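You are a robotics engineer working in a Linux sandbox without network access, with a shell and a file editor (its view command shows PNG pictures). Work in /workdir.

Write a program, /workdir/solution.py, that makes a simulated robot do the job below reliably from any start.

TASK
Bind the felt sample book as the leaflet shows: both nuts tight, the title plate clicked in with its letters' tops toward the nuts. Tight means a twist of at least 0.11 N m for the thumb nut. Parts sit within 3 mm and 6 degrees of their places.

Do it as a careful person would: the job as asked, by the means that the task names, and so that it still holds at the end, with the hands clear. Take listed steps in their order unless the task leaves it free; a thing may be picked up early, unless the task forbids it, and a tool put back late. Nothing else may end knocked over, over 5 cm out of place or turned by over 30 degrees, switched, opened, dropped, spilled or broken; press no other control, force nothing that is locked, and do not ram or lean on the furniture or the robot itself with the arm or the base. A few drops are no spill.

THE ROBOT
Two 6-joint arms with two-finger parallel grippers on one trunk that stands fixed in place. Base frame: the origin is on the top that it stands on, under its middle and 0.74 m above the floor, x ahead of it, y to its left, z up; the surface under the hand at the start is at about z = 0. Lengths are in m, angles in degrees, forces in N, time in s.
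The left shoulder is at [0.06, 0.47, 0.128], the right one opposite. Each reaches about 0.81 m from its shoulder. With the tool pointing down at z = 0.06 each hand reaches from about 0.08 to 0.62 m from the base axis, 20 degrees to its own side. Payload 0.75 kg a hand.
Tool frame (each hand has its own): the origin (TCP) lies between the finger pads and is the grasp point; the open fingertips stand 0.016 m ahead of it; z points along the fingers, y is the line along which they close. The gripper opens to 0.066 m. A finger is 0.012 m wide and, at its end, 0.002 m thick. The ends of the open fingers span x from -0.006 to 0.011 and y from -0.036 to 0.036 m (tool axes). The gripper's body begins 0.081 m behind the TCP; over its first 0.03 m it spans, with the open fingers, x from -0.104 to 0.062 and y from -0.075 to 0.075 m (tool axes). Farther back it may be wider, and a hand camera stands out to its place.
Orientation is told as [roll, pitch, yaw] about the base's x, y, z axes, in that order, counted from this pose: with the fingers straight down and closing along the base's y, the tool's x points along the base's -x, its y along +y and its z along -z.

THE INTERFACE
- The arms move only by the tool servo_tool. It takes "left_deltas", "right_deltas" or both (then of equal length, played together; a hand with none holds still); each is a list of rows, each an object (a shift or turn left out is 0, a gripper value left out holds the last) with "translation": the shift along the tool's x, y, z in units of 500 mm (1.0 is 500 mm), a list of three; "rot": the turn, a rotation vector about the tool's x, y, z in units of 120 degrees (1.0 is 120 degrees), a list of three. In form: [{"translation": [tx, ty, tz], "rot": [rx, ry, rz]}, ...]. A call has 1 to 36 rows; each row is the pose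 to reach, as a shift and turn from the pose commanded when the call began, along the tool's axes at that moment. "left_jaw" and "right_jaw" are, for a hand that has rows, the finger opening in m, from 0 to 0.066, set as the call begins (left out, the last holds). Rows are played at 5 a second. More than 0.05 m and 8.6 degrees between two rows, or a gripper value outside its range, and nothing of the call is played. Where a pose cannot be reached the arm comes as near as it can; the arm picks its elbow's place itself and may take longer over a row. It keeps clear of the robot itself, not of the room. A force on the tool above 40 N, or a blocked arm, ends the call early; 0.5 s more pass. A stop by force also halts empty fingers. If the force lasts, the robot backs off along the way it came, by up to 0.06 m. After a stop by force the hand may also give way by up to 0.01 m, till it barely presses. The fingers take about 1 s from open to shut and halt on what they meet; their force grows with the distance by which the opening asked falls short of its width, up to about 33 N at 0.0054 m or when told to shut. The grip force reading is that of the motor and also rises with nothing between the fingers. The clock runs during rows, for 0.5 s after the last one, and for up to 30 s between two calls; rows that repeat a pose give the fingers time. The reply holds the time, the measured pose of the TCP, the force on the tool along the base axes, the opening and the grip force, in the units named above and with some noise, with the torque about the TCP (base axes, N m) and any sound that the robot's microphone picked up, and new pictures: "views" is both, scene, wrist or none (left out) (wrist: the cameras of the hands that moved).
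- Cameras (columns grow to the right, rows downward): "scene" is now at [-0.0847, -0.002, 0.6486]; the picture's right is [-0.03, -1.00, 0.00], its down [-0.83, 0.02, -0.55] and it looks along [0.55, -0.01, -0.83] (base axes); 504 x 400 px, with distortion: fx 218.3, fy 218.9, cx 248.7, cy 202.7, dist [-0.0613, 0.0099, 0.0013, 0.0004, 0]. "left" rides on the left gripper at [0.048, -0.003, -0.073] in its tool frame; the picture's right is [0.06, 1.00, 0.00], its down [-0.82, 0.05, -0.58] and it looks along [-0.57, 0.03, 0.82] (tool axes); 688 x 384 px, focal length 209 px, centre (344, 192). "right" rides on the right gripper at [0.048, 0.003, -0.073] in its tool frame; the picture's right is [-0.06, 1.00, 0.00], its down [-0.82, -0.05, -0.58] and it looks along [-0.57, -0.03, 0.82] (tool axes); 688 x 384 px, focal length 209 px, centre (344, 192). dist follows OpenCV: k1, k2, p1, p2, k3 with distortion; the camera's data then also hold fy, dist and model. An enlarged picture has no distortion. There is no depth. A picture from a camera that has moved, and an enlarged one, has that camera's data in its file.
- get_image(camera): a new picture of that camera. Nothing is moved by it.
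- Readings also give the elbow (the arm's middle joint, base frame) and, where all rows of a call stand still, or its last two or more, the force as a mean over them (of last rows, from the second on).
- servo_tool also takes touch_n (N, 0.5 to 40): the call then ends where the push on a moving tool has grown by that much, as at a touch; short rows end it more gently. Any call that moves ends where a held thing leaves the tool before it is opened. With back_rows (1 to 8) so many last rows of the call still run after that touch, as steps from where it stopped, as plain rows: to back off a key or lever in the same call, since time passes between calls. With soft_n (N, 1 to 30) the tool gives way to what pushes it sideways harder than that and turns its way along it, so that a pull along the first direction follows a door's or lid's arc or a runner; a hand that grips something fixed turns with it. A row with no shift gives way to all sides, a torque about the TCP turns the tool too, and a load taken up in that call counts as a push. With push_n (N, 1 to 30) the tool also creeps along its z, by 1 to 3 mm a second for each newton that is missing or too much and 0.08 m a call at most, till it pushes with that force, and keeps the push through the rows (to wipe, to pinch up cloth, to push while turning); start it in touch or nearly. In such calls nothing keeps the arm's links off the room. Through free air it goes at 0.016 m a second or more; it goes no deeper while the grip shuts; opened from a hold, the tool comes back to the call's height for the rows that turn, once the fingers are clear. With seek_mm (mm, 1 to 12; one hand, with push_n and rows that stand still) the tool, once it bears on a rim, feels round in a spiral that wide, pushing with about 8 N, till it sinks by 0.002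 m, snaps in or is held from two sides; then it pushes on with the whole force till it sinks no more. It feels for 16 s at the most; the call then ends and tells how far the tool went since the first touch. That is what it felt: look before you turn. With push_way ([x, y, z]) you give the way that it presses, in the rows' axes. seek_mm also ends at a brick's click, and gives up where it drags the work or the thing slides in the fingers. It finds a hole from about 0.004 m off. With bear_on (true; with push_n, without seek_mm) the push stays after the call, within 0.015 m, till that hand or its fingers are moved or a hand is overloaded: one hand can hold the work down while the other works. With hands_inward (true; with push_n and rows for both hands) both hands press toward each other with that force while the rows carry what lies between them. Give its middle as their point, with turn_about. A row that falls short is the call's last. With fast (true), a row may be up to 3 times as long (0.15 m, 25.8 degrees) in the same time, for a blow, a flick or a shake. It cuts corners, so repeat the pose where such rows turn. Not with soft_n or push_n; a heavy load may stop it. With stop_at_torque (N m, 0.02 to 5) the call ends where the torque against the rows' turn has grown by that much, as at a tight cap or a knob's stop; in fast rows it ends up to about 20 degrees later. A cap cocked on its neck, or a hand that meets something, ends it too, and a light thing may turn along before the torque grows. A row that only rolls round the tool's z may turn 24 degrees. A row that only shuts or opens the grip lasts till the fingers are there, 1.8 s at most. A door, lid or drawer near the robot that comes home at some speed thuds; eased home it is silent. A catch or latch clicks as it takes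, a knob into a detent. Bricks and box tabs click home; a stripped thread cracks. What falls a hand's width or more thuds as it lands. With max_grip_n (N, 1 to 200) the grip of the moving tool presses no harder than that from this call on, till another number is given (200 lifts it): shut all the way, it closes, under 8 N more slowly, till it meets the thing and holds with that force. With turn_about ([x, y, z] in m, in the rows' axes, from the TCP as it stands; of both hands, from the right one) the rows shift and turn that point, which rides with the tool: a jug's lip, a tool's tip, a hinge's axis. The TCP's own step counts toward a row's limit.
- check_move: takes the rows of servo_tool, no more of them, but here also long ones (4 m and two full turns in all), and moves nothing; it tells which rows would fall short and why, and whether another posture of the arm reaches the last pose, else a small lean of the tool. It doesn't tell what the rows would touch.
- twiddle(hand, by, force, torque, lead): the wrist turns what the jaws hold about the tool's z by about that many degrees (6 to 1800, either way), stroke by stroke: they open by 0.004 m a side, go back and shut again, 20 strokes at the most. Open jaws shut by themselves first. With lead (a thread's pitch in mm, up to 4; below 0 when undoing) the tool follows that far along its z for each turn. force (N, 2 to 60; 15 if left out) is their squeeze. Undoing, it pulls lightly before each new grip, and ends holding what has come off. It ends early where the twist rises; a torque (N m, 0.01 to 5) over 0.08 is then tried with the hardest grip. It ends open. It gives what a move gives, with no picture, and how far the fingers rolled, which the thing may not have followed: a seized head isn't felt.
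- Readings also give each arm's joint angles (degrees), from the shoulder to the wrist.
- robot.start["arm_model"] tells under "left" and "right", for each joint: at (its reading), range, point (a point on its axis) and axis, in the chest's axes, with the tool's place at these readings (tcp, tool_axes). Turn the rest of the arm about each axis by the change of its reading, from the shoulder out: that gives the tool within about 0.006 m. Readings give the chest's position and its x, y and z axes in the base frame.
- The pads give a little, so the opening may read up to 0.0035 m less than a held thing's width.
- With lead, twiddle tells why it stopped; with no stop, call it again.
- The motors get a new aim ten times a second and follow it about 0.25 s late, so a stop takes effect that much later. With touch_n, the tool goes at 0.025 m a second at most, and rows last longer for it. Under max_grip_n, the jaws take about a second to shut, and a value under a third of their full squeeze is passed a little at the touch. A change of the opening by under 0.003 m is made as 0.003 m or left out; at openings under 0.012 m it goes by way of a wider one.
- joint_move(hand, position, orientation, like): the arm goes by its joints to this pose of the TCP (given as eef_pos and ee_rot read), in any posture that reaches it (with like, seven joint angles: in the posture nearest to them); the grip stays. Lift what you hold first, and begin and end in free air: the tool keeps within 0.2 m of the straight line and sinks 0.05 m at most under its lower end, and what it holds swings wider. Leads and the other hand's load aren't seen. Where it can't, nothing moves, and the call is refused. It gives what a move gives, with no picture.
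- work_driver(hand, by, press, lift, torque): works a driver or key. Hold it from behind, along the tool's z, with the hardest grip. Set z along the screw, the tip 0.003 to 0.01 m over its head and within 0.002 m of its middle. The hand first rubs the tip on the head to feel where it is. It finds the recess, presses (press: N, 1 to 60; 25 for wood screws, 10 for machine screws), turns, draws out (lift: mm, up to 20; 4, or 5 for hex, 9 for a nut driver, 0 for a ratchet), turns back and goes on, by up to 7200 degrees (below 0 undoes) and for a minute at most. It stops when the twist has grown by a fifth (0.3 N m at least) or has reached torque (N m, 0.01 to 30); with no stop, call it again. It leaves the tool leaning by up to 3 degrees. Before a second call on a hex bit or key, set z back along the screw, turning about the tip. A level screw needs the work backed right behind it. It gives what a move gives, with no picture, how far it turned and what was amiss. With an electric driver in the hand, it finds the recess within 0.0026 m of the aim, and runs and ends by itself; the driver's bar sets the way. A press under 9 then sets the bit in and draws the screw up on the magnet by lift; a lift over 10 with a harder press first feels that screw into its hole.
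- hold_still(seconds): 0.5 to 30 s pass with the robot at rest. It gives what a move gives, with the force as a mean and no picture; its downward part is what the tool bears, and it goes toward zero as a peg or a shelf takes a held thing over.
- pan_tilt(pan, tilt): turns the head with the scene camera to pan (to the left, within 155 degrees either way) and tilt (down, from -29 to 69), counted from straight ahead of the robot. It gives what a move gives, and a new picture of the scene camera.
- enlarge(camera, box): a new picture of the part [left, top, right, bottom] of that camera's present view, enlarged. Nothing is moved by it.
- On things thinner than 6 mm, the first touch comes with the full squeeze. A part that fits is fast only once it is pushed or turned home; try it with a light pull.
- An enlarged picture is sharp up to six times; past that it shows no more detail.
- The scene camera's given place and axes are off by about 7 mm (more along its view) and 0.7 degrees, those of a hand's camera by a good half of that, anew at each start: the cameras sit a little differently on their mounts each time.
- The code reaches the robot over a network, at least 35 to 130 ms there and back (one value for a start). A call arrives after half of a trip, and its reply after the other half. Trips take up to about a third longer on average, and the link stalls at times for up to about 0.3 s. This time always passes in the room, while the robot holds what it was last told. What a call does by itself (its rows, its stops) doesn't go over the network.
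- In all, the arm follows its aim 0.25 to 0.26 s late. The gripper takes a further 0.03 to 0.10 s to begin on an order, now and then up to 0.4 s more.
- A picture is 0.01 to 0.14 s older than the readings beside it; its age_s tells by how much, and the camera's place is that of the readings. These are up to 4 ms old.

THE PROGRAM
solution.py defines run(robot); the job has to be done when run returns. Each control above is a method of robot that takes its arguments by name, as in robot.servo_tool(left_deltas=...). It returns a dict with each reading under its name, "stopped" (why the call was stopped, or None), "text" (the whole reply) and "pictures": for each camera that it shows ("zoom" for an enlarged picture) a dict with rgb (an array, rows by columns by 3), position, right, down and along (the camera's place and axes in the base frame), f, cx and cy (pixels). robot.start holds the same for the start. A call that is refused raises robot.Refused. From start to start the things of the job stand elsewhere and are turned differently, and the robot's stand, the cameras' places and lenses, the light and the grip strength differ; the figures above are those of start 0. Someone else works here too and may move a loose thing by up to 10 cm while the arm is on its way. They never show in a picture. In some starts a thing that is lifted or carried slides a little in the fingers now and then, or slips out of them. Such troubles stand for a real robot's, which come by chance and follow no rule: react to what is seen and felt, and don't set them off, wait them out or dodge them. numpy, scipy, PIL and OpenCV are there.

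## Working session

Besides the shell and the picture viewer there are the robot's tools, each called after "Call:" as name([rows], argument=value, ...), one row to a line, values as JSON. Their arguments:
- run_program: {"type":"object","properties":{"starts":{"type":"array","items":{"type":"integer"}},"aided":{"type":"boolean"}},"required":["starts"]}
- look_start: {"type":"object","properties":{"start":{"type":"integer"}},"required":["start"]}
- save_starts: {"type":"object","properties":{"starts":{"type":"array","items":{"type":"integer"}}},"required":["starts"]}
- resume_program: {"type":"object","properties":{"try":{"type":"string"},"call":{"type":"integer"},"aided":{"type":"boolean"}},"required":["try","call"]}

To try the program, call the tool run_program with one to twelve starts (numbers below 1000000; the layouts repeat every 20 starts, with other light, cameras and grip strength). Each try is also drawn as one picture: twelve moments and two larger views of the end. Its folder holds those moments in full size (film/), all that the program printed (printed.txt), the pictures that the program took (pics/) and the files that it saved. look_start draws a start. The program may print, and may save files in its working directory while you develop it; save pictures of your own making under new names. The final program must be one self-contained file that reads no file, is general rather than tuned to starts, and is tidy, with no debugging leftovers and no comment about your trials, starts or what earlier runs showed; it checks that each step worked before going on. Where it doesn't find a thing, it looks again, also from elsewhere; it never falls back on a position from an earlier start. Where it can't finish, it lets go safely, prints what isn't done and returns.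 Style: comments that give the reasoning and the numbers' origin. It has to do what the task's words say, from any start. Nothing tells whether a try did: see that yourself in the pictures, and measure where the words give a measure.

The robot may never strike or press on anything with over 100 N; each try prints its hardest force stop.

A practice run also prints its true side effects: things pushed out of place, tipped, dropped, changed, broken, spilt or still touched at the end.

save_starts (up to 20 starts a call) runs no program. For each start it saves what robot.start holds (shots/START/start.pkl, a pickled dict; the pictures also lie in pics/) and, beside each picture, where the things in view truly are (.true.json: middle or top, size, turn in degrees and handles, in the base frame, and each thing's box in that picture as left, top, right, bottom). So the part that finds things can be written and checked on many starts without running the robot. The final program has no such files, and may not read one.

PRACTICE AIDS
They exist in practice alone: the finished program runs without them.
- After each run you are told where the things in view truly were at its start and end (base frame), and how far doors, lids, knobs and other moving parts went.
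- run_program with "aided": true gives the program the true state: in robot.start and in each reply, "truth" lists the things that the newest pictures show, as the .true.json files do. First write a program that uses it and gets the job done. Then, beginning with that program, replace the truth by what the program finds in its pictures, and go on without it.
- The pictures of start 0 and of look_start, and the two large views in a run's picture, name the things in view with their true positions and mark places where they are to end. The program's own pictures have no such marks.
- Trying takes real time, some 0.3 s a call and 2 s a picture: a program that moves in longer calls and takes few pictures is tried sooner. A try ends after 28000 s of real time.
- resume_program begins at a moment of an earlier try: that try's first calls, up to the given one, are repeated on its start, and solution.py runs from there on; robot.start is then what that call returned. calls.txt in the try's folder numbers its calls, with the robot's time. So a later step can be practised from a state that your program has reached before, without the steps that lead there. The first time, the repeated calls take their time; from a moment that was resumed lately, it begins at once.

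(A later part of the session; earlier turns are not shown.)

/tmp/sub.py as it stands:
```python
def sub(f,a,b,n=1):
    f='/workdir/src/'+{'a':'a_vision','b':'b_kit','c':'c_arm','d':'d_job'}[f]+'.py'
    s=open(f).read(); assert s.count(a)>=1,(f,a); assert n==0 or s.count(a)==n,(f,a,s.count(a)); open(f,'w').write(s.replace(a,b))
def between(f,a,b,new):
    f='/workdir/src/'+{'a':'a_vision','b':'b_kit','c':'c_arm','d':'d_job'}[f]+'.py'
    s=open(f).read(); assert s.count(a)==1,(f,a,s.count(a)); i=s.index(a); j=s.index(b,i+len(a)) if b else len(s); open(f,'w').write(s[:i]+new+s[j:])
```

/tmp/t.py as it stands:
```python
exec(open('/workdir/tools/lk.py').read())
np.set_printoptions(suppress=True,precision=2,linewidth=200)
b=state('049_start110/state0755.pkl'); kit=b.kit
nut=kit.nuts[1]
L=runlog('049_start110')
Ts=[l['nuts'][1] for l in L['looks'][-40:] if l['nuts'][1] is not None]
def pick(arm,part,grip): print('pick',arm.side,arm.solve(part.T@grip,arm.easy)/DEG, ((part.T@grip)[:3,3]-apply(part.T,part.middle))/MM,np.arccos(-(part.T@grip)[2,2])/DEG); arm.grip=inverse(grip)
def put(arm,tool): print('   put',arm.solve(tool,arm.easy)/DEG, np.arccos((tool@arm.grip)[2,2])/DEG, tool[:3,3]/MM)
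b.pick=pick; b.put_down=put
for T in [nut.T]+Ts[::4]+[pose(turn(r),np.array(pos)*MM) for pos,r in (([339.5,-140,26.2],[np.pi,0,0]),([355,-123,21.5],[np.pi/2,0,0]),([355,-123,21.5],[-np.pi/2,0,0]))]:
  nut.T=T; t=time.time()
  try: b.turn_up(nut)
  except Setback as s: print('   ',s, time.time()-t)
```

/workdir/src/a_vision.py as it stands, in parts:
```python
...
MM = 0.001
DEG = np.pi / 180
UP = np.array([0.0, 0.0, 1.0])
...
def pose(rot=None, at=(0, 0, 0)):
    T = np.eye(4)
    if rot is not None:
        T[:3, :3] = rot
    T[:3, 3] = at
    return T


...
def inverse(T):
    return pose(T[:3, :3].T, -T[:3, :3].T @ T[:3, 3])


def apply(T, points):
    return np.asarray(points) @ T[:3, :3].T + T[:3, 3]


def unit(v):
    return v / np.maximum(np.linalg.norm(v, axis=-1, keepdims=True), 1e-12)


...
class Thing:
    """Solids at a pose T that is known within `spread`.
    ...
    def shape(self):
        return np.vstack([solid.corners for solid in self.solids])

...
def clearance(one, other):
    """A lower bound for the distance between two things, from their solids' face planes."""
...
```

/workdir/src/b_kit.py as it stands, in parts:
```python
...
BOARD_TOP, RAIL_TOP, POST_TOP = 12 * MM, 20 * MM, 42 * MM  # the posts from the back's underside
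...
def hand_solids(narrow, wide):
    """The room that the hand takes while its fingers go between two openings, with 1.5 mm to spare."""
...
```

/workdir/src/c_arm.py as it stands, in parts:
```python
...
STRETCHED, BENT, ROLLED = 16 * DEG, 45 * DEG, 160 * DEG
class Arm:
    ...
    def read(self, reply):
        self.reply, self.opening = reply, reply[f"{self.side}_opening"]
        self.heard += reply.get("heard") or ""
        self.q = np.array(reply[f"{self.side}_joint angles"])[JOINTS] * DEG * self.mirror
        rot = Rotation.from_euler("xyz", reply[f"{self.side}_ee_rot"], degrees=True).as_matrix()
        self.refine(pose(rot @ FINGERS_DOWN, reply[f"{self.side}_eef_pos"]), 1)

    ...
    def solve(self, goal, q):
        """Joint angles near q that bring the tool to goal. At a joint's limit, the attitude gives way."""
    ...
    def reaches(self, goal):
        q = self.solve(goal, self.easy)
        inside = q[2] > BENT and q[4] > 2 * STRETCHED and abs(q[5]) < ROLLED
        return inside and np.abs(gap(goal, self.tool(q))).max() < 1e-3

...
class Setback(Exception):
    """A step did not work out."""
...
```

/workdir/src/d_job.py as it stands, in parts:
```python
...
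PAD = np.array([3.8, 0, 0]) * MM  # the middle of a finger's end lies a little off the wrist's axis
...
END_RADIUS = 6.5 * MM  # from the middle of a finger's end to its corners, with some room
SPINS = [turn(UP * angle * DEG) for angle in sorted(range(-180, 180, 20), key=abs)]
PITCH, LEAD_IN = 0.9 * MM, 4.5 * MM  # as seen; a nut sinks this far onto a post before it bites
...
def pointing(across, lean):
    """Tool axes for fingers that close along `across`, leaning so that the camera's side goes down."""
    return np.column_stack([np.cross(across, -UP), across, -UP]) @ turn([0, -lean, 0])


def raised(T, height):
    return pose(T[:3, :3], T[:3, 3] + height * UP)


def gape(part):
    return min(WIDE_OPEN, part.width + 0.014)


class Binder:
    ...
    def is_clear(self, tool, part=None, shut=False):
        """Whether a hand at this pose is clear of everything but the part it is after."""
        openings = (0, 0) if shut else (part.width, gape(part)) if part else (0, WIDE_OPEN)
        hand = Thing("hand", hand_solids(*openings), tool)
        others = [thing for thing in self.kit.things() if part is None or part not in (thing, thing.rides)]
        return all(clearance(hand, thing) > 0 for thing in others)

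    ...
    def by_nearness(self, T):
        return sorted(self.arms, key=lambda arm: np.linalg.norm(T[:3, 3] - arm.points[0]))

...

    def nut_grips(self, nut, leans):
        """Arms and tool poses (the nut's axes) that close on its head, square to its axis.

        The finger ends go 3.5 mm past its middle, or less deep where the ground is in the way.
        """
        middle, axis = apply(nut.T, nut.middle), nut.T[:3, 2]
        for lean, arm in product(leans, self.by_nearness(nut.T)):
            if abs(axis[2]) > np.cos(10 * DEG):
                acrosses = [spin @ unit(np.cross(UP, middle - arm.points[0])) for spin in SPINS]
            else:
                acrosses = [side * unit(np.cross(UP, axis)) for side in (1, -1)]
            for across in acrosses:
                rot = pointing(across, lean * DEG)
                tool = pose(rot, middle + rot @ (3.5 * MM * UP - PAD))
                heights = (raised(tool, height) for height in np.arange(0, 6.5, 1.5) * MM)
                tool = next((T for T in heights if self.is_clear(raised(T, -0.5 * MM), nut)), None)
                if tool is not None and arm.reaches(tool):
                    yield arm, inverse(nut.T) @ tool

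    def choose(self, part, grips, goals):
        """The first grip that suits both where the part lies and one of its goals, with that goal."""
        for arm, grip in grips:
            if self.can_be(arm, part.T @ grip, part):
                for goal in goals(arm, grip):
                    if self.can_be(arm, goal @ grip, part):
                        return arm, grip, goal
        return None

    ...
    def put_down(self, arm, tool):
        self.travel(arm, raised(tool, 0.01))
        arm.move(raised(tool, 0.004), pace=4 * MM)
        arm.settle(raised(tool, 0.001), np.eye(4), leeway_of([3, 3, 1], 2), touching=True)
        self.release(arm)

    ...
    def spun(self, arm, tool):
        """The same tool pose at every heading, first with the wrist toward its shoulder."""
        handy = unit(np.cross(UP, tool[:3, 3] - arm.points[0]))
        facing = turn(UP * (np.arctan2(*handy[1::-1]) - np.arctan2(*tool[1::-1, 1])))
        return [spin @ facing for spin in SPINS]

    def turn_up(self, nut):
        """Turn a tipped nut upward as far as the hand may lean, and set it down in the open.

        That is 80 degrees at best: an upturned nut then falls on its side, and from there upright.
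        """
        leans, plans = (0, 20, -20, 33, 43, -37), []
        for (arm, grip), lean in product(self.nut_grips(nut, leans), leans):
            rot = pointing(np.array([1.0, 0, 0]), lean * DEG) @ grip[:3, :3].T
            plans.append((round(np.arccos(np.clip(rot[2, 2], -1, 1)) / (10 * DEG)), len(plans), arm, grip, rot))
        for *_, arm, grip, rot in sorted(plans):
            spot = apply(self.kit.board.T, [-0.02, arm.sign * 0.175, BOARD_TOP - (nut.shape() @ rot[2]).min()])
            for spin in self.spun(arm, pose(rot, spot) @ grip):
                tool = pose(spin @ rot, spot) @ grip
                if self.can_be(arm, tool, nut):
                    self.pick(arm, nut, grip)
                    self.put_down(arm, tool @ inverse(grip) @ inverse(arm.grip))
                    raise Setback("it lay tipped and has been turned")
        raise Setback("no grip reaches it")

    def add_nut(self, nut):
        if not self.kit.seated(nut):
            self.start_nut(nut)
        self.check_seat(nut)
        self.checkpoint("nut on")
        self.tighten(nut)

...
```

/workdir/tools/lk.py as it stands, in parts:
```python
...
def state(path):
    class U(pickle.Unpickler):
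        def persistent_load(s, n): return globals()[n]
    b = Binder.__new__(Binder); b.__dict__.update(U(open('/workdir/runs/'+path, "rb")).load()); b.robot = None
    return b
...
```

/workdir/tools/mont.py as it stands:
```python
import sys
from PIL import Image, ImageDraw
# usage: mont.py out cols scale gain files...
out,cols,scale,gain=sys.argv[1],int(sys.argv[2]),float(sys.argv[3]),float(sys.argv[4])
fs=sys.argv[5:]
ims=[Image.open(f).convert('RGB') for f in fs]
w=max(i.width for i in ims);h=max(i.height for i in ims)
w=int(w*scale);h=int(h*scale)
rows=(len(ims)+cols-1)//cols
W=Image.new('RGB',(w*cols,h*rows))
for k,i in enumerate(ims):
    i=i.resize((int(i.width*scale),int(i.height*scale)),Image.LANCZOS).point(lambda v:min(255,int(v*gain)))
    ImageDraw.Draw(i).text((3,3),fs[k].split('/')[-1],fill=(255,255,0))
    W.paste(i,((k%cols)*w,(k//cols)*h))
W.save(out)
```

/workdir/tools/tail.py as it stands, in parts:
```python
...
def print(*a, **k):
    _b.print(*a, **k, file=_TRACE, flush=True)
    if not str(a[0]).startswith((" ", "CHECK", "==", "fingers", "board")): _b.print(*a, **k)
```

```bash
cd /workdir; cat > /tmp/t2.py <<'E'
exec(open('/workdir/tools/lk.py').read())
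np.set_printoptions(suppress=True,precision=2,linewidth=200)
for st,idx in (('049_start110/state0755.pkl',1),('046_start70/state0468.pkl',None)):
  b=state(st); kit=b.kit; arm=b.arms[1]
  if idx is None:
    arm.limits=arm.limits+[4*DEG,-4*DEG]; arm.limits[[2,4],0]=STRETCHED
  nut=[n for n in kit.nuts if n.rides is not kit.back][0]
  middle,axis=apply(nut.T,nut.middle),nut.T[:3,2]
  print(apply(inverse(kit.board.T),middle)/MM,axis)
  for lean in (20,25,30,35,40,45):
    rot=pointing(unit(np.cross(UP,axis)),lean*DEG)
    for dx in (0,2,4):
      row=''
      for h in (0,1.5,3,4.5,6,7.5):
        tool=raised(pose(rot,middle+rot@(3.5*MM*UP-PAD-np.array([dx,0,0])*MM)),h*MM)
        hand=Thing('hand',hand_solids(nut.width,gape(nut)),tool)
        row+=f' {clearance(hand,kit.board)/MM:5.1f}/{clearance(hand,kit.leaflet)/MM:4.1f}'
      print(lean,dx,int(arm.solve(tool,arm.easy)[2]/DEG),row)
E
python /tmp/t2.py; python tools/mont.py pics/m.png 2 1 1 $(ls runs/049_start110/look*.jpg | tail -8 | head -4)
```

```text
[158.89 -43.55  12.03] [ 0.48  0.11 -0.87]
20 0 19   -2.4/-0.6  -2.4/ 0.3  -2.4/ 1.2  -1.0/ 2.0   0.5/ 2.9   1.6/ 3.7
20 2 19   -0.6/-1.7  -0.6/-0.8  -0.6/ 0.1  -0.3/ 0.9   1.2/ 1.8   2.7/ 2.6
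20 4 19    1.2/-2.8   1.2/-1.9   1.2/-1.1   1.2/-0.2   1.9/ 0.7   3.4/ 1.5
25 0 33   -3.4/-0.2  -3.4/ 0.6  -2.9/ 1.5  -1.4/ 2.3   0.1/ 3.2   1.1/ 4.1
25 2 32   -1.6/-1.2  -1.6/-0.3  -1.6/ 0.5  -0.5/ 1.4   1.0/ 2.2   2.4/ 3.1
25 4 30    0.1/-2.2   0.1/-1.3   0.1/-0.4   0.3/ 0.4   1.8/ 1.3   3.3/ 2.1
30 0 45   -4.2/ 0.1  -4.2/ 1.0  -3.3/ 1.8  -1.8/ 2.7  -0.3/ 3.6   0.7/ 4.4
30 2 44   -2.5/-0.7  -2.5/ 0.2  -2.3/ 1.0  -0.8/ 1.9   0.7/ 2.7   1.7/ 3.6
30 4 42   -0.9/-1.5  -0.9/-0.6  -0.9/ 0.2   0.2/ 1.1   1.7/ 1.9   3.1/ 2.8
35 0 53   -4.9/ 0.5  -4.9/ 1.4  -3.6/ 2.2  -2.1/ 3.1  -0.9/ 4.0   0.4/ 4.8
35 2 52   -3.3/-0.1  -3.3/ 0.7  -2.4/ 1.6  -0.9/ 2.5   0.6/ 3.3   1.6/ 4.2
35 4 51   -1.8/-0.8  -1.8/ 0.1  -1.3/ 0.9   0.2/ 1.8   1.7/ 2.7   2.7/ 3.5
40 0 59   -5.5/ 1.0  -5.3/ 1.8  -3.8/ 2.7  -2.3/ 3.5  -1.3/ 4.4   0.2/ 5.3
40 2 58   -4.0/ 0.5  -4.0/ 1.3  -2.5/ 2.2  -1.0/ 3.1  -0.0/ 3.9   1.5/ 4.8
40 4 58   -2.5/-0.0  -2.5/ 0.9  -1.3/ 1.7   0.2/ 2.6   1.5/ 3.4   2.7/ 4.3
45 0 64   -6.0/ 1.5  -5.5/ 2.3  -4.0/ 3.2  -2.5/ 4.0  -1.5/ 4.9  -0.0/ 5.8
45 2 64   -4.6/ 1.1  -4.1/ 2.0  -2.6/ 2.9  -1.1/ 3.7  -0.1/ 4.6   1.4/ 5.4
45 4 63   -3.2/ 0.8  -2.7/ 1.7  -1.2/ 2.5   0.3/ 3.4   1.3/ 4.3   2.8/ 5.1
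[159.85 -43.7    9.38] [ 0.58  0.03 -0.82]
20 0 20    3.0/-0.3   3.0/ 0.5   3.0/ 1.4   3.0/ 2.3   3.0/ 3.1   3.0/ 4.0
20 2 20    4.0/-1.5   4.9/-0.6   4.9/ 0.2   4.9/ 1.1   4.9/ 2.0   4.9/ 2.8
20 4 20    4.7/-2.6   6.2/-1.8   6.7/-0.9   6.7/-0.0   6.7/ 0.8   6.7/ 1.7
25 0 21    2.0/-0.0   2.0/ 0.8   2.0/ 1.7   2.0/ 2.6   2.0/ 3.4   2.0/ 4.3
25 2 21    3.8/-1.0   3.8/-0.2   3.8/ 0.7   3.8/ 1.6   3.8/ 2.4   3.8/ 3.3
25 4 21    4.6/-2.0   5.6/-1.2   5.6/-0.3   5.6/ 0.6   5.6/ 1.4   5.6/ 2.3
30 0 36    1.1/ 0.3   1.1/ 1.2   1.1/ 2.1   1.1/ 2.9   1.1/ 3.8   1.1/ 4.6
30 2 35    2.9/-0.5   2.9/ 0.4   2.9/ 1.2   2.9/ 2.1   2.9/ 2.9   2.9/ 3.8
30 4 33    4.6/-1.3   4.6/-0.5   4.6/ 0.4   4.6/ 1.2   4.6/ 2.1   4.6/ 3.0
35 0 44    0.4/ 0.8   0.4/ 1.6   0.4/ 2.5   0.4/ 3.3   0.4/ 4.2   0.4/ 5.1
35 2 43    2.1/ 0.1   2.1/ 0.9   2.1/ 1.8   2.1/ 2.7   2.1/ 3.5   2.1/ 4.4
35 4 43    3.7/-0.6   3.7/ 0.2   3.7/ 1.1   3.7/ 2.0   3.7/ 2.8   3.7/ 3.7
40 0 51   -0.2/ 1.2  -0.2/ 2.1  -0.2/ 2.9  -0.2/ 3.8  -0.2/ 4.6  -0.2/ 5.5
40 2 50    1.4/ 0.7   1.4/ 1.5   1.4/ 2.4   1.4/ 3.3   1.4/ 4.1   1.4/ 5.0
40 4 49    2.9/ 0.2   2.9/ 1.0   2.9/ 1.9   2.9/ 2.7   2.9/ 3.6   2.9/ 4.5
45 0 56   -0.6/ 1.7  -0.6/ 2.6  -0.6/ 3.4  -0.6/ 4.3  -0.6/ 5.1  -0.6/ 6.0
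45 2 55    0.8/ 1.3   0.8/ 2.2   0.8/ 3.1   0.8/ 3.9   0.8/ 4.8   0.8/ 5.6
45 4 55    2.2/ 1.0   2.2/ 1.9   2.2/ 2.7   2.2/ 3.6   2.2/ 4.4   2.2/ 5.3
```

```bash
cd /workdir; cat > /tmp/e.py <<'E'
exec(open('/tmp/sub.py').read())
between('d','    def nut_grips(self, nut, leans):','    def choose(','''    def nut_grips(self, nut, leans):
        """Arms and tool poses (the nut's axes) that close on its head, about square to its axis.

        The finger ends go 3.5 mm past its middle. Where the ground is in the way they stay
        higher, and take it with the pads' lower side.
        """
        middle, axis = apply(nut.T, nut.middle), nut.T[:3, 2]
        for lean, arm, spin in product(leans, self.by_nearness(nut.T), SPINS):
            upright = abs(axis[2]) > np.cos(10 * DEG)
            across = spin @ unit(np.cross(UP, middle - arm.points[0] if upright else axis))
            if abs(across @ axis) < np.sin(11 * DEG):
                rot = pointing(across, lean * DEG)
                away = UP - 0.8 * np.sign(lean) * rot[:, 0]
                tools = (pose(rot, middle + rot @ (3.5 * MM * UP - PAD) + k * MM * away) for k in (0, 1.5, 3, 4.5))
                tool = next((T for T in tools if self.is_clear(raised(T, -0.5 * MM), nut)), None)
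                if tool is not None and arm.reaches(tool):
                    yield arm, inverse(nut.T) @ tool

''')
sub('d','range(-180, 180, 20), key=abs','range(-180, 180, 15), key=abs')
E
python /tmp/e.py; python /tmp/t.py
```

```text
pick right [ 56.48  55.96  48.7  -45.71  57.46 -74.78] [ 6.04 -0.19  2.35] 42.999999999999986
   put [ 50.69  53.68  49.81  -3.   113.75   0.41] 128.04580705510259 [ 339.32 -140.57   15.8 ]
    it lay tipped and has been turned 0.2451157569885254
pick right [ 56.52  56.62  46.93 -45.48  59.05 -74.88] [ 6.91 -0.35  4.67] 43.0
   put [ 50.65  54.45  48.4   -2.89 114.39   0.24] 128.45419223396638 [ 340.91 -138.67   15.33]
    it lay tipped and has been turned 0.2223525047302246
pick right [ 56.51  56.32  47.92 -45.64  58.13 -74.89] [ 6.04 -0.24  2.35] 43.00000000000002
   put [ 50.69  53.69  49.78  -3.   113.76   0.41] 128.51297036375013 [ 339.34 -140.53   15.78]
    it lay tipped and has been turned 0.22971343994140625
pick right [ 53.86  48.91  61.47 -43.52  42.1  -63.46] [7.6  1.76 6.99] 43.0
   put [ 50.52  55.24  46.95  -2.91 115.04   0.27] 129.8164083638212 [ 343.31 -137.47   14.77]
    it lay tipped and has been turned 0.2543823719024658
pick right [ 53.86  48.91  61.47 -43.52  42.1  -63.46] [7.6  1.76 6.99] 43.0
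   put [ 50.52  55.24  46.95  -2.91 115.04   0.27] 129.8164083638212 [ 343.31 -137.47   14.77]
    it lay tipped and has been turned 0.2510223388671875
pick right [  67.03   17.63  119.18  -68.83   41.05 -112.26] [6.02 0.5  2.35] 42.99999999999999
   put [ 50.64  53.19  50.75  -3.19 113.29   0.72] 100.0 [ 339.03 -142.53   15.85]
    it lay tipped and has been turned 2.150207042694092
pick right [ 34.96  18.42 117.29  63.74  37.85 109.16] [0.   5.17 0.03] 42.99999999999999
   put [ 50.57  54.4   48.37  -3.02 114.46   0.44] 9.999999999999792 [ 341.69 -139.36   15.97]
    it lay tipped and has been turned 0.1918792724609375
pick left [ 55.99  45.25  67.01  39.73  37.01 -58.78] [ 0.   -6.04  2.35] 42.99999999999999
   put [ 42.21  41.33  73.31  -0.32 102.56   0.58] 9.999999999999792 [343.44 209.67  15.51]
    it lay tipped and has been turned 0.1810462474822998
```

```bash
cd /workdir; cat > /tmp/e.py <<'E'
exec(open('/tmp/sub.py').read())
between('d','    def nut_grips(self, nut, leans):','    def choose(','''    def nut_grips(self, nut, leans):
        """Arms and tool poses (the nut's axes) that close on its head, about square to its axis.

        The finger ends go 3.5 mm past its middle. Where the ground is in the way they stay
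        higher, and take it with the pads' lower side.
        """
        middle, axis = apply(nut.T, nut.middle), nut.T[:3, 2]
        upright = abs(axis[2]) > np.cos(10 * DEG)
        for height, lean, arm, spin in product((0, 1.5, 3, 4.5), leans, self.by_nearness(nut.T), SPINS):
            across = spin @ unit(np.cross(UP, middle - arm.points[0] if upright else axis))
            if abs(across @ axis) < np.sin(11 * DEG):
                rot = pointing(across, lean * DEG)
                end = middle + (3.5 * rot[:, 2] + height * (UP - 0.8 * np.sign(lean) * rot[:, 0])) * MM
                yield arm, inverse(nut.T) @ pose(rot, end - rot @ PAD)

''')
between('d','        leans, plans = (0, 20, -20, 33, 43, -37), []','    def add_nut(','''        def tilt_left(grip, lean):
            rot = pointing(np.array([1.0, 0, 0]), lean * DEG) @ grip[:3, :3].T
            return round(np.arccos(np.clip(rot[2, 2], -1, 1)) / (10 * DEG)), rot

        leans = (0, 20, -20, 33, 43, -37)  # farther, and the hand's body would touch the board
        plans = [(*tilt_left(grip, lean), arm, grip) for (arm, grip), lean in product(self.nut_grips(nut, leans), leans)]
        for _, rot, arm, grip in sorted(plans, key=lambda plan: plan[0]):
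            spot = apply(self.kit.board.T, [-0.02, arm.sign * 0.175, BOARD_TOP - (nut.shape() @ rot[2]).min() + 1 * MM])
            goals = [pose(spin @ rot, spot) for spin in self.spun(arm, pose(rot, spot) @ grip)]
            plan = self.choose(nut, [(arm, grip)], lambda arm, grip: goals)
            if plan:
                self.pick(arm, nut, grip)
                self.put_down(arm, plan[2] @ inverse(arm.grip))
                raise Setback("it lay tipped and has been turned")
        raise Setback("no grip reaches it")

''')
E
python /tmp/e.py; python /tmp/t.py
```

```text
pick right [ 56.48  55.96  48.7  -45.71  57.46 -74.78] [ 6.04 -0.19  2.35] 42.999999999999986
   put [ 50.69  53.61  49.74  -3.   113.88   0.41] 128.04580705510259 [ 339.32 -140.57   16.8 ]
    it lay tipped and has been turned 4.4931910037994385
pick right [ 56.52  56.62  46.93 -45.48  59.05 -74.88] [ 6.91 -0.35  4.67] 43.0
   put [ 50.65  54.38  48.34  -2.89 114.52   0.24] 128.45419223396638 [ 340.91 -138.67   16.33]
    it lay tipped and has been turned 4.794453859329224
pick right [ 56.51  56.32  47.92 -45.64  58.13 -74.89] [ 6.04 -0.24  2.35] 43.00000000000002
   put [ 50.69  53.62  49.72  -3.   113.89   0.41] 128.51297036375016 [ 339.34 -140.53   16.78]
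    it lay tipped and has been turned 4.454863548278809
pick right [ 56.47  56.18  48.17 -45.61  57.81 -74.67] [ 6.04 -0.21  2.35] 43.0
   put [ 50.69  53.63  49.72  -3.   113.89   0.41] 128.58277691760026 [ 339.34 -140.52   16.78]
    it lay tipped and has been turned 4.183993816375732
pick right [ 56.47  56.18  48.17 -45.61  57.81 -74.67] [ 6.04 -0.21  2.35] 43.0
   put [ 50.69  53.63  49.72  -3.   113.89   0.41] 128.58277691760026 [ 339.34 -140.52   16.78]
    it lay tipped and has been turned 3.9633779525756836
pick right [  67.03   17.63  119.18  -68.83   41.05 -112.26] [6.02 0.5  2.35] 42.99999999999999
   put [ 50.64  53.12  50.69  -3.19 113.42   0.72] 100.0 [ 339.03 -142.53   16.85]
    it lay tipped and has been turned 1.039454460144043
pick right [ 34.96  18.42 117.29  63.74  37.85 109.16] [0.   5.17 0.03] 42.99999999999999
   put [ 50.57  54.33  48.31  -3.02 114.6    0.44] 9.999999999999867 [ 341.69 -139.36   16.97]
    it lay tipped and has been turned 0.07468938827514648
pick left [ 55.99  45.25  67.01  39.73  37.01 -58.78] [ 0.   -6.04  2.35] 42.99999999999999
   put [ 42.21  41.24  73.26  -0.32 102.69   0.57] 9.999999999999867 [343.44 209.67  16.51]
    it lay tipped and has been turned 0.09592056274414062
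```

```bash
cd /workdir; sed -n '/== green leaf/,/== spacer 1/p' runs/049_start110/trace.txt | cut -c1-150 | head -90; sed -n '/== spacer 2/,/catches/p' runs/049_start111/trace.txt | cut -c1-150 | head -40
```

```text
== green leaf
  look 8 call 30 left blur 1.7 met 0.95 of 617 back cover:23/25 thumb nut:0/0 thumb nut:0/0
  shut 0.0508 [ -18.41   -4.28    0.85 1000.  ]
  look 9 call 36 left blur 1.7 met 0.92 of 676 back cover:11/11 green leaf:278/286 thumb nut:44/44 thumb nut:5/44
   back moved [ 0.34 -0.18  0.01 -0.    0.   -0.08] grip [ 1.16 -0.36 -0.29 -0.43  0.16  0.25]
   beside [-15.36   0.27   8.38   0.27  -0.51  -0.42] [-0.1, 1.9, -1.0]
   aligned [0.22 0.28 3.52 0.1  0.15 0.05] [0.3, 0.5, -1.2]
   engaged [ 1.07 -0.35 -1.39  0.21  0.26  0.16] [1.3, -2.2, 1.6]
   engaged [ 0.33  0.35 -2.64  0.41  0.47  0.  ] [1.0, -1.0, 1.2]
  look 10 call 42 left blur 0.7 met 0.92 of 649 back cover:5/5 green leaf:272/283 thumb nut:50/50 thumb nut:13/37
   back moved [ 0.17 -0.39  0.01  0.    0.   -0.23] grip [-0.03 -0.02 -0.05 -0.01 -0.    0.01]
   seen [ 0.62 -0.61 -2.19  0.27  0.49  0.19] [1.0, -1.0, 1.2]
   centred [-0.34  0.1  -6.6   0.54  0.71 -0.16] [-0.7, -0.8, 0.8]
   ledge [  0.35   0.   -10.88   0.76   0.73  -0.06] [-1.6, 4.5, 2.6]
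   ledge [  0.37  -0.05 -10.86   0.82   0.64  -0.  ] [-2.7, 5.3, 0.2]
  look 11 call 48 left blur 0.5 met 0.95 of 590 back cover:13/13 green leaf:268/273 thumb nut:43/43 thumb nut:3/17
   back moved [ 0.15 -0.4   0.01  0.01  0.    0.01] grip [-0.01  0.01 -0.05 -0.09 -0.56  0.03]
   centred [ 0.43  0.56 -6.03 -0.38  0.37  0.3 ] [1.5, -1.1, -0.5]
   ledge [  1.12   0.44 -10.82  -0.3    0.73   0.15] [-2.8, 5.0, -0.7]
   ledge [  0.99   0.45 -10.96  -0.34   0.84   0.18] [-2.0, 3.6, 3.1]
  look 12 call 60 left blur 0.5 met 0.95 of 593 back cover:10/10 green leaf:267/275 thumb nut:36/36 thumb nut:3/14
   back moved [ 0.38 -0.53  0.01  0.01  0.   -0.1 ] grip [ 0.02 -0.01 -0.07 -0.    0.53 -0.03]
   centred [ 0.45  0.81 -7.29 -0.05  0.71  0.28] [2.0, -0.1, -0.9]
   ledge [  1.5    1.17 -10.62   0.08   0.87   0.33] [-3.8, 6.9, 2.0]
   ledge [  1.47   1.16 -10.74   0.05   0.96   0.31] [0.6, 1.5, 4.7]
  look 13 call 68 left blur 0.4 met 0.96 of 578 back cover:10/10 green leaf:267/275 thumb nut:32/32 thumb nut:5/12
   back moved [-0.38 -0.37  0.01  0.   -0.01  0.04] grip [-0.    0.   -0.02 -0.01  0.14  0.01]
   centred [ 1.    0.44 -6.32 -0.24  0.79  0.18] [0.8, 1.0, -0.2]
   ledge [ 1.17  0.47 -8.24 -0.17  0.91  0.22] [-2.8, 6.6, 1.3]
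   ledge [ 1.04  0.37 -8.77 -0.17  1.    0.23] [-4.4, 8.4, 2.7]
  look 14 call 80 left blur 0.4 met 0.96 of 571 back cover:4/8 green leaf:254/255 thumb nut:36/36 thumb nut:6/17
   back moved [0.74 0.04 0.   0.   0.01 0.06] grip [-0.15  0.01 -0.14 -0.26  1.01 -0.03]
   centred [-0.04  0.29 -6.38  0.7   0.49  0.26] [0.2, 1.0, -0.2]
   ledge [ 1.01  0.32 -8.73  0.79  0.37  0.29] [-3.9, 6.6, 2.9]
   ledge [ 0.75  0.4  -8.99  0.76  0.55  0.28] [0.7, 2.5, 4.4]
  look 15 call 90 left blur 0.4 met 0.96 of 571 back cover:15/15 green leaf:257/265 thumb nut:29/30 thumb nut:8/14
   back moved [ 0.32 -0.42  0.01  0.01  0.   -0.17] grip [ 0.37 -0.01 -0.19 -0.07  0.58 -0.02]
   centred [ 0.28  0.72 -6.91  1.31  0.16  0.13] [-0.2, 2.0, -0.8]
   ledge [ 0.9   1.26 -8.68  1.5   0.12  0.14] [-3.5, 7.8, 2.8]
   ledge [ 1.31  1.27 -8.66  1.5   0.06  0.14] [-4.4, 9.2, 3.3]
  look 16 call 100 left blur 0.4 met 0.93 of 593 back cover:4/12 green leaf:250/258 thumb nut:36/36 thumb nut:6/22
   back moved [-0.17  0.15  0.   -0.01 -0.    0.11] grip [-0.34  0.01  0.08 -0.13  0.07 -0.03]
   centred [ 1.11 -0.   -6.34  1.06 -0.06  0.26] [1.3, 0.4, -0.7]
   ledge [ 1.68  0.5  -8.76  1.2   0.05  0.18] [-1.5, 6.0, 4.2]
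   ledge [ 1.12  0.62 -9.02  1.21  0.3   0.2 ] [-3.7, 6.7, -0.2]
  look 17 call 112 left blur 0.4 met 0.95 of 564 back cover:2/9 green leaf:255/256 thumb nut:32/32 thumb nut:6/16
   back moved [ 0.59  0.11 -0.   -0.    0.01  0.3 ] grip [ 0.36 -0.04 -0.36 -0.17  0.06  0.02]
   centred [-0.65  1.02 -6.9   1.37  0.09  0.17] [1.3, 1.3, -0.3]
   ledge [ 0.18  1.61 -9.76  1.63  0.02  0.21] [-4.7, 9.4, 3.0]
   ledge [  0.28   1.61 -10.07   1.65   0.03   0.22] [-4.6, 9.5, 0.6]
  look 18 call 119 left blur 0.4 met 0.96 of 579 back cover:14/14 green leaf:261/266 thumb nut:37/37 thumb nut:4/12
   back moved [ 0.33  0.45  0.01 -0.02  0.01 -0.32] grip [ 0.12 -0.01 -0.12 -0.07 -1.14  0.03]
   centred [ 0.12  0.32 -8.39  0.42 -0.11  0.39] [-2.2, 4.4, -2.3]
   ledge [ 0.23  0.53 -9.87  0.57 -0.1   0.28] [-2.6, 6.7, 6.4]
   ledge [  0.34   0.83 -10.66   0.62  -0.09   0.29] [-2.7, 5.9, 5.0]
  look 19 call 125 left blur 0.4 met 0.95 of 592 back cover:14/14 green leaf:260/268 thumb nut:35/35 thumb nut:8/19
   back moved [ 0.26  0.21  0.   -0.01  0.    0.1 ] grip [-0.05  0.01 -0.16 -0.35 -0.45 -0.12]
   centred [ 0.47  0.3  -7.33 -0.12 -0.42  0.32] [1.5, 2.0, -0.2]
   ledge [  0.42   0.59 -10.29   0.05  -0.17   0.12] [-2.4, 5.2, 2.7]
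   ledge [  0.19   0.6  -10.42   0.02  -0.1    0.14] [-1.6, 4.6, 3.3]
  look 20 call 137 left blur 0.4 met 0.97 of 579 back cover:10/10 green leaf:266/268 thumb nut:33/34 thumb nut:7/15
   back moved [ 0.18  0.13  0.   -0.    0.   -0.11] grip [ 0.01  0.   -0.1  -0.11  0.2   0.  ]
green leaf: it catches on the posts
  STOPPED 140 servo_tool stopped in row 4 (left hand): the held thing left the tool; the commanded pose is now the measured one
green leaf: stopped in row 4 (left hand): the held thing left the tool; the commanded pose is now the measured one
  look 21 call 145 left blur 1.3 met 0.92 of 580 back cover:11/17 thumb nut:10/12 thumb nut:0/1
  candidate [272.42 210.94  20.  ] 4.7236357
  look 22 call 147 left blur 0.9 met 0.88 of 501 back cover:16/18 thumb nut:18/18 thumb nut:0/2
  ways [(190, 0), (182, 1), (182, 2), (181, 1), (181, 1), (179, 1), (179, 1), (179, 1)] [289.58 210.91  20.11]
  look 23 call 149 left blur 1.0 met 0.96 of 634 back cover:27/29 thumb nut:0/0 thumb nut:0/0
  shut 0.0508 [ -17.69   -4.19    1.2  1000.  ]
  look 24 call 162 left blur 1.5 met 0.92 of 706 back cover:5/5 green leaf:282/291 thumb nut:55/55 thumb nut:14/54
   back moved [ 0.22  0.1   0.   -0.    0.   -0.13] grip [ 0.99 -0.42  0.16 -0.15 -0.06 -0.22]
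   beside [-12.85  -0.35   7.78   0.04  -0.28   0.54] [-2.1, 2.4, -1.8]
   aligned [ 0.37 -0.25  2.54  0.11  0.17  0.2 ] [-1.2, 0.5, -1.3]
   engaged [ 0.2   0.24 -2.82  0.6   0.45 -0.06] [-0.8, 0.8, -0.8]
  look 25 call 168 left blur 0.7 met 0.92 of 668 back cover:4/4 green leaf:289/298 thumb nut:50/50 thumb nut:10/45
   back moved [ 0.13 -0.41  0.    0.01  0.   -0.07] grip [-0.02 -0.05 -0.05 -0.13 -0.21  0.02]
   seen [ 0.46 -0.56 -2.34  0.26  0.41 -0.02] [-0.8, 0.8, -0.8]
   centred [ 0.31  0.82 -6.19  0.39  0.64  0.07] [-0.6, 1.3, -1.0]
   ledge [  0.52   0.81 -10.66   0.54   0.92   0.19] [-1.2, 3.1, 2.3]
   ledge [  0.6    0.78 -10.69   0.47   1.     0.18] [-2.9, 5.5, 2.5]
  look 26 call 180 left blur 0.5 met 0.92 of 623 back cover:4/5 green leaf:270/291 thumb nut:40/40 thumb nut:10/30
   back moved [ 0.19 -0.47  0.01  0.01  0.   -0.1 ] grip [ 0.05 -0.   -0.17 -0.22  0.15 -0.04]
   centred [ 0.04  0.25 -4.83 -0.06  0.71  0.17] [-2.5, 5.3, -1.6]
   ledge [ 0.5   0.46 -9.35  0.3   0.83  0.07] [0.0, 2.9, 4.8]
   ledge [ 0.49  0.46 -9.38  0.28  0.91  0.14] [-0.2, 3.4, 4.7]
  look 27 call 191 left blur 0.5 met 0.94 of 574 back cover:4/7 green leaf:251/264 thumb nut:40/40 thumb nut:7/16
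   back moved [ 0.08  0.01  0.   -0.    0.   -0.04] grip [ 0.23 -0.03 -0.22 -0.11  1.34 -0.03]
   centred [ 0.36  0.6  -3.9   1.12  0.45  0.27] [2.2, -0.2, 2.5]
== spacer 2
  look 22 call 141 left blur 1.3 met 0.93 of 533 back cover:4/8 thumb nut:1/2 thumb nut:2/3
  shut 0.0147 [   0.38   -4.2     0.36 1000.  ]
  look 23 call 147 left blur 1.6 met 0.95 of 566 back cover:94/107 spacer 2:149/156 thumb nut:0/0 thumb nut:0/0
   back moved [-0.1   0.18  0.07  0.03  0.04 -0.12] grip [ 0.69 -0.2  -0.09  0.59 -0.05 -0.42]
   beside [-16.13  -0.23   6.19  -0.2    0.6    0.44] [0.8, -0.9, -0.2]
   aligned [-0.12  0.2   1.85  0.21  0.39  0.19] [1.6, -2.1, -0.5]
   engaged [ 0.8  -0.08 -3.02  0.32  0.57  0.03] [-1.6, 2.9, 0.6]
  look 24 call 157 left blur 0.9 met 0.95 of 487 back cover:3/7 spacer 2:139/153 thumb nut:0/0 thumb nut:0/0
   back moved [ 0.3   0.04 -0.02 -0.01 -0.01 -0.01] grip [-0.   -0.02 -0.57 -0.77  0.43  0.09]
   seen [-0.45 -0.68 -2.18  0.83 -0.13  0.1 ] [-1.6, 2.9, 0.6]
   centred [ 0.51  0.35 -5.51  0.68  0.05  0.05] [-0.5, 0.9, -0.4]
   ledge [  2.02  -0.2  -10.81   0.64   0.23   0.2 ] [-1.0, 3.3, 1.1]
   ledge [  2.14  -0.24 -10.8    0.51   0.45   0.19] [-1.1, 5.9, 3.5]
  look 25 call 163 left blur 0.7 met 0.92 of 418 back cover:10/11 spacer 2:119/146 thumb nut:0/0 thumb nut:0/0
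   back moved [-0.17 -0.44  0.01  0.01 -0.    0.13] grip [-0.08 -0.64 -3.68 -0.71  3.29 -0.21]
   centred [ 0.35  1.24 -6.52  1.77 -1.23  0.15] [1.4, 1.0, -0.1]
   ledge [ 0.69  1.15 -7.2   1.84 -1.02  0.13] [-2.3, 8.9, 8.1]
   ledge [ 0.71  0.82 -7.37  1.76 -0.73  0.09] [-4.4, 11.6, 8.9]
  look 26 call 175 left blur 0.8 met 0.93 of 454 back cover:11/12 spacer 2:114/141 thumb nut:0/0 thumb nut:0/0
   back moved [ 0.51  0.17 -0.02  0.    0.01 -0.06] grip [ 0.16 -0.18 -0.84 -0.2   2.66  0.02]
   centred [ 0.29  1.34 -6.34  2.22 -2.36 -0.  ] [1.9, -0.2, 1.1]
   ledge [ 0.47  1.32 -6.54  2.12 -2.34  0.05] [-2.9, 8.2, 8.3]
   ledge [ 0.73  1.31 -6.51  2.13 -2.21 -0.06] [-3.4, 11.2, 5.8]
  look 27 call 187 left blur 0.8 met 0.90 of 440 back cover:11/13 spacer 2:112/144 thumb nut:0/0 thumb nut:0/0
   back moved [ 0.29  0.06 -0.01  0.    0.01  0.01] grip [ 0.34 -0.29 -1.73 -0.2   3.11 -0.03]
   centred [ 2.43  2.   -4.67 -0.4   1.19 -0.  ] [-0.2, 8.4, 1.0]
   ledge [ 2.46  1.87 -5.42 -0.73  1.79  0.15] [-2.4, 12.3, 7.1]
   ledge [ 2.33  1.69 -5.57 -1.03  2.21  0.12] [-3.0, 14.3, 8.3]
  look 28 call 199 left blur 1.1 met 0.94 of 413 back cover:13/17 spacer 2:109/126 thumb nut:0/0 thumb nut:0/0
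   back moved [ 0.87  0.24  0.   -0.03  0.04  0.07] grip [ 0.37  0.37  2.07  0.48  3.82 -0.21]
   centred [-0.48  1.32 -6.72  1.11  1.15 -0.32] [1.6, 4.6, -0.2]
   ledge [-0.3   1.58 -7.91  1.08  1.14 -0.32] [1.5, 8.7, 7.8]
   ledge [-0.21  1.57 -7.91  1.04  1.16 -0.34] [-1.5, 11.3, 7.8]
  look 29 call 211 left blur 0.9 met 0.94 of 393 back cover:20/21 spacer 2:110/125 thumb nut:0/0 thumb nut:0/0
   back moved [-0.58 -0.52  0.01  0.01  0.01  0.03] grip [ 0.12  0.24  0.67 -0.67  1.38  0.42]
   centred [ 0.13  1.15 -6.82  2.32 -0.1  -0.36] [3.8, 4.4, 1.0]
   ledge [ 0.8   1.57 -8.9   2.45 -0.06 -0.4 ] [-3.9, 14.6, 7.0]
   ledge [ 0.97  1.53 -8.89  2.4   0.05 -0.42] [-2.3, 13.2, 5.3]
  look 30 call 223 left blur 0.7 met 0.94 of 394 back cover:22/24 spacer 2:114/131 thumb nut:0/0 thumb nut:0/0
```

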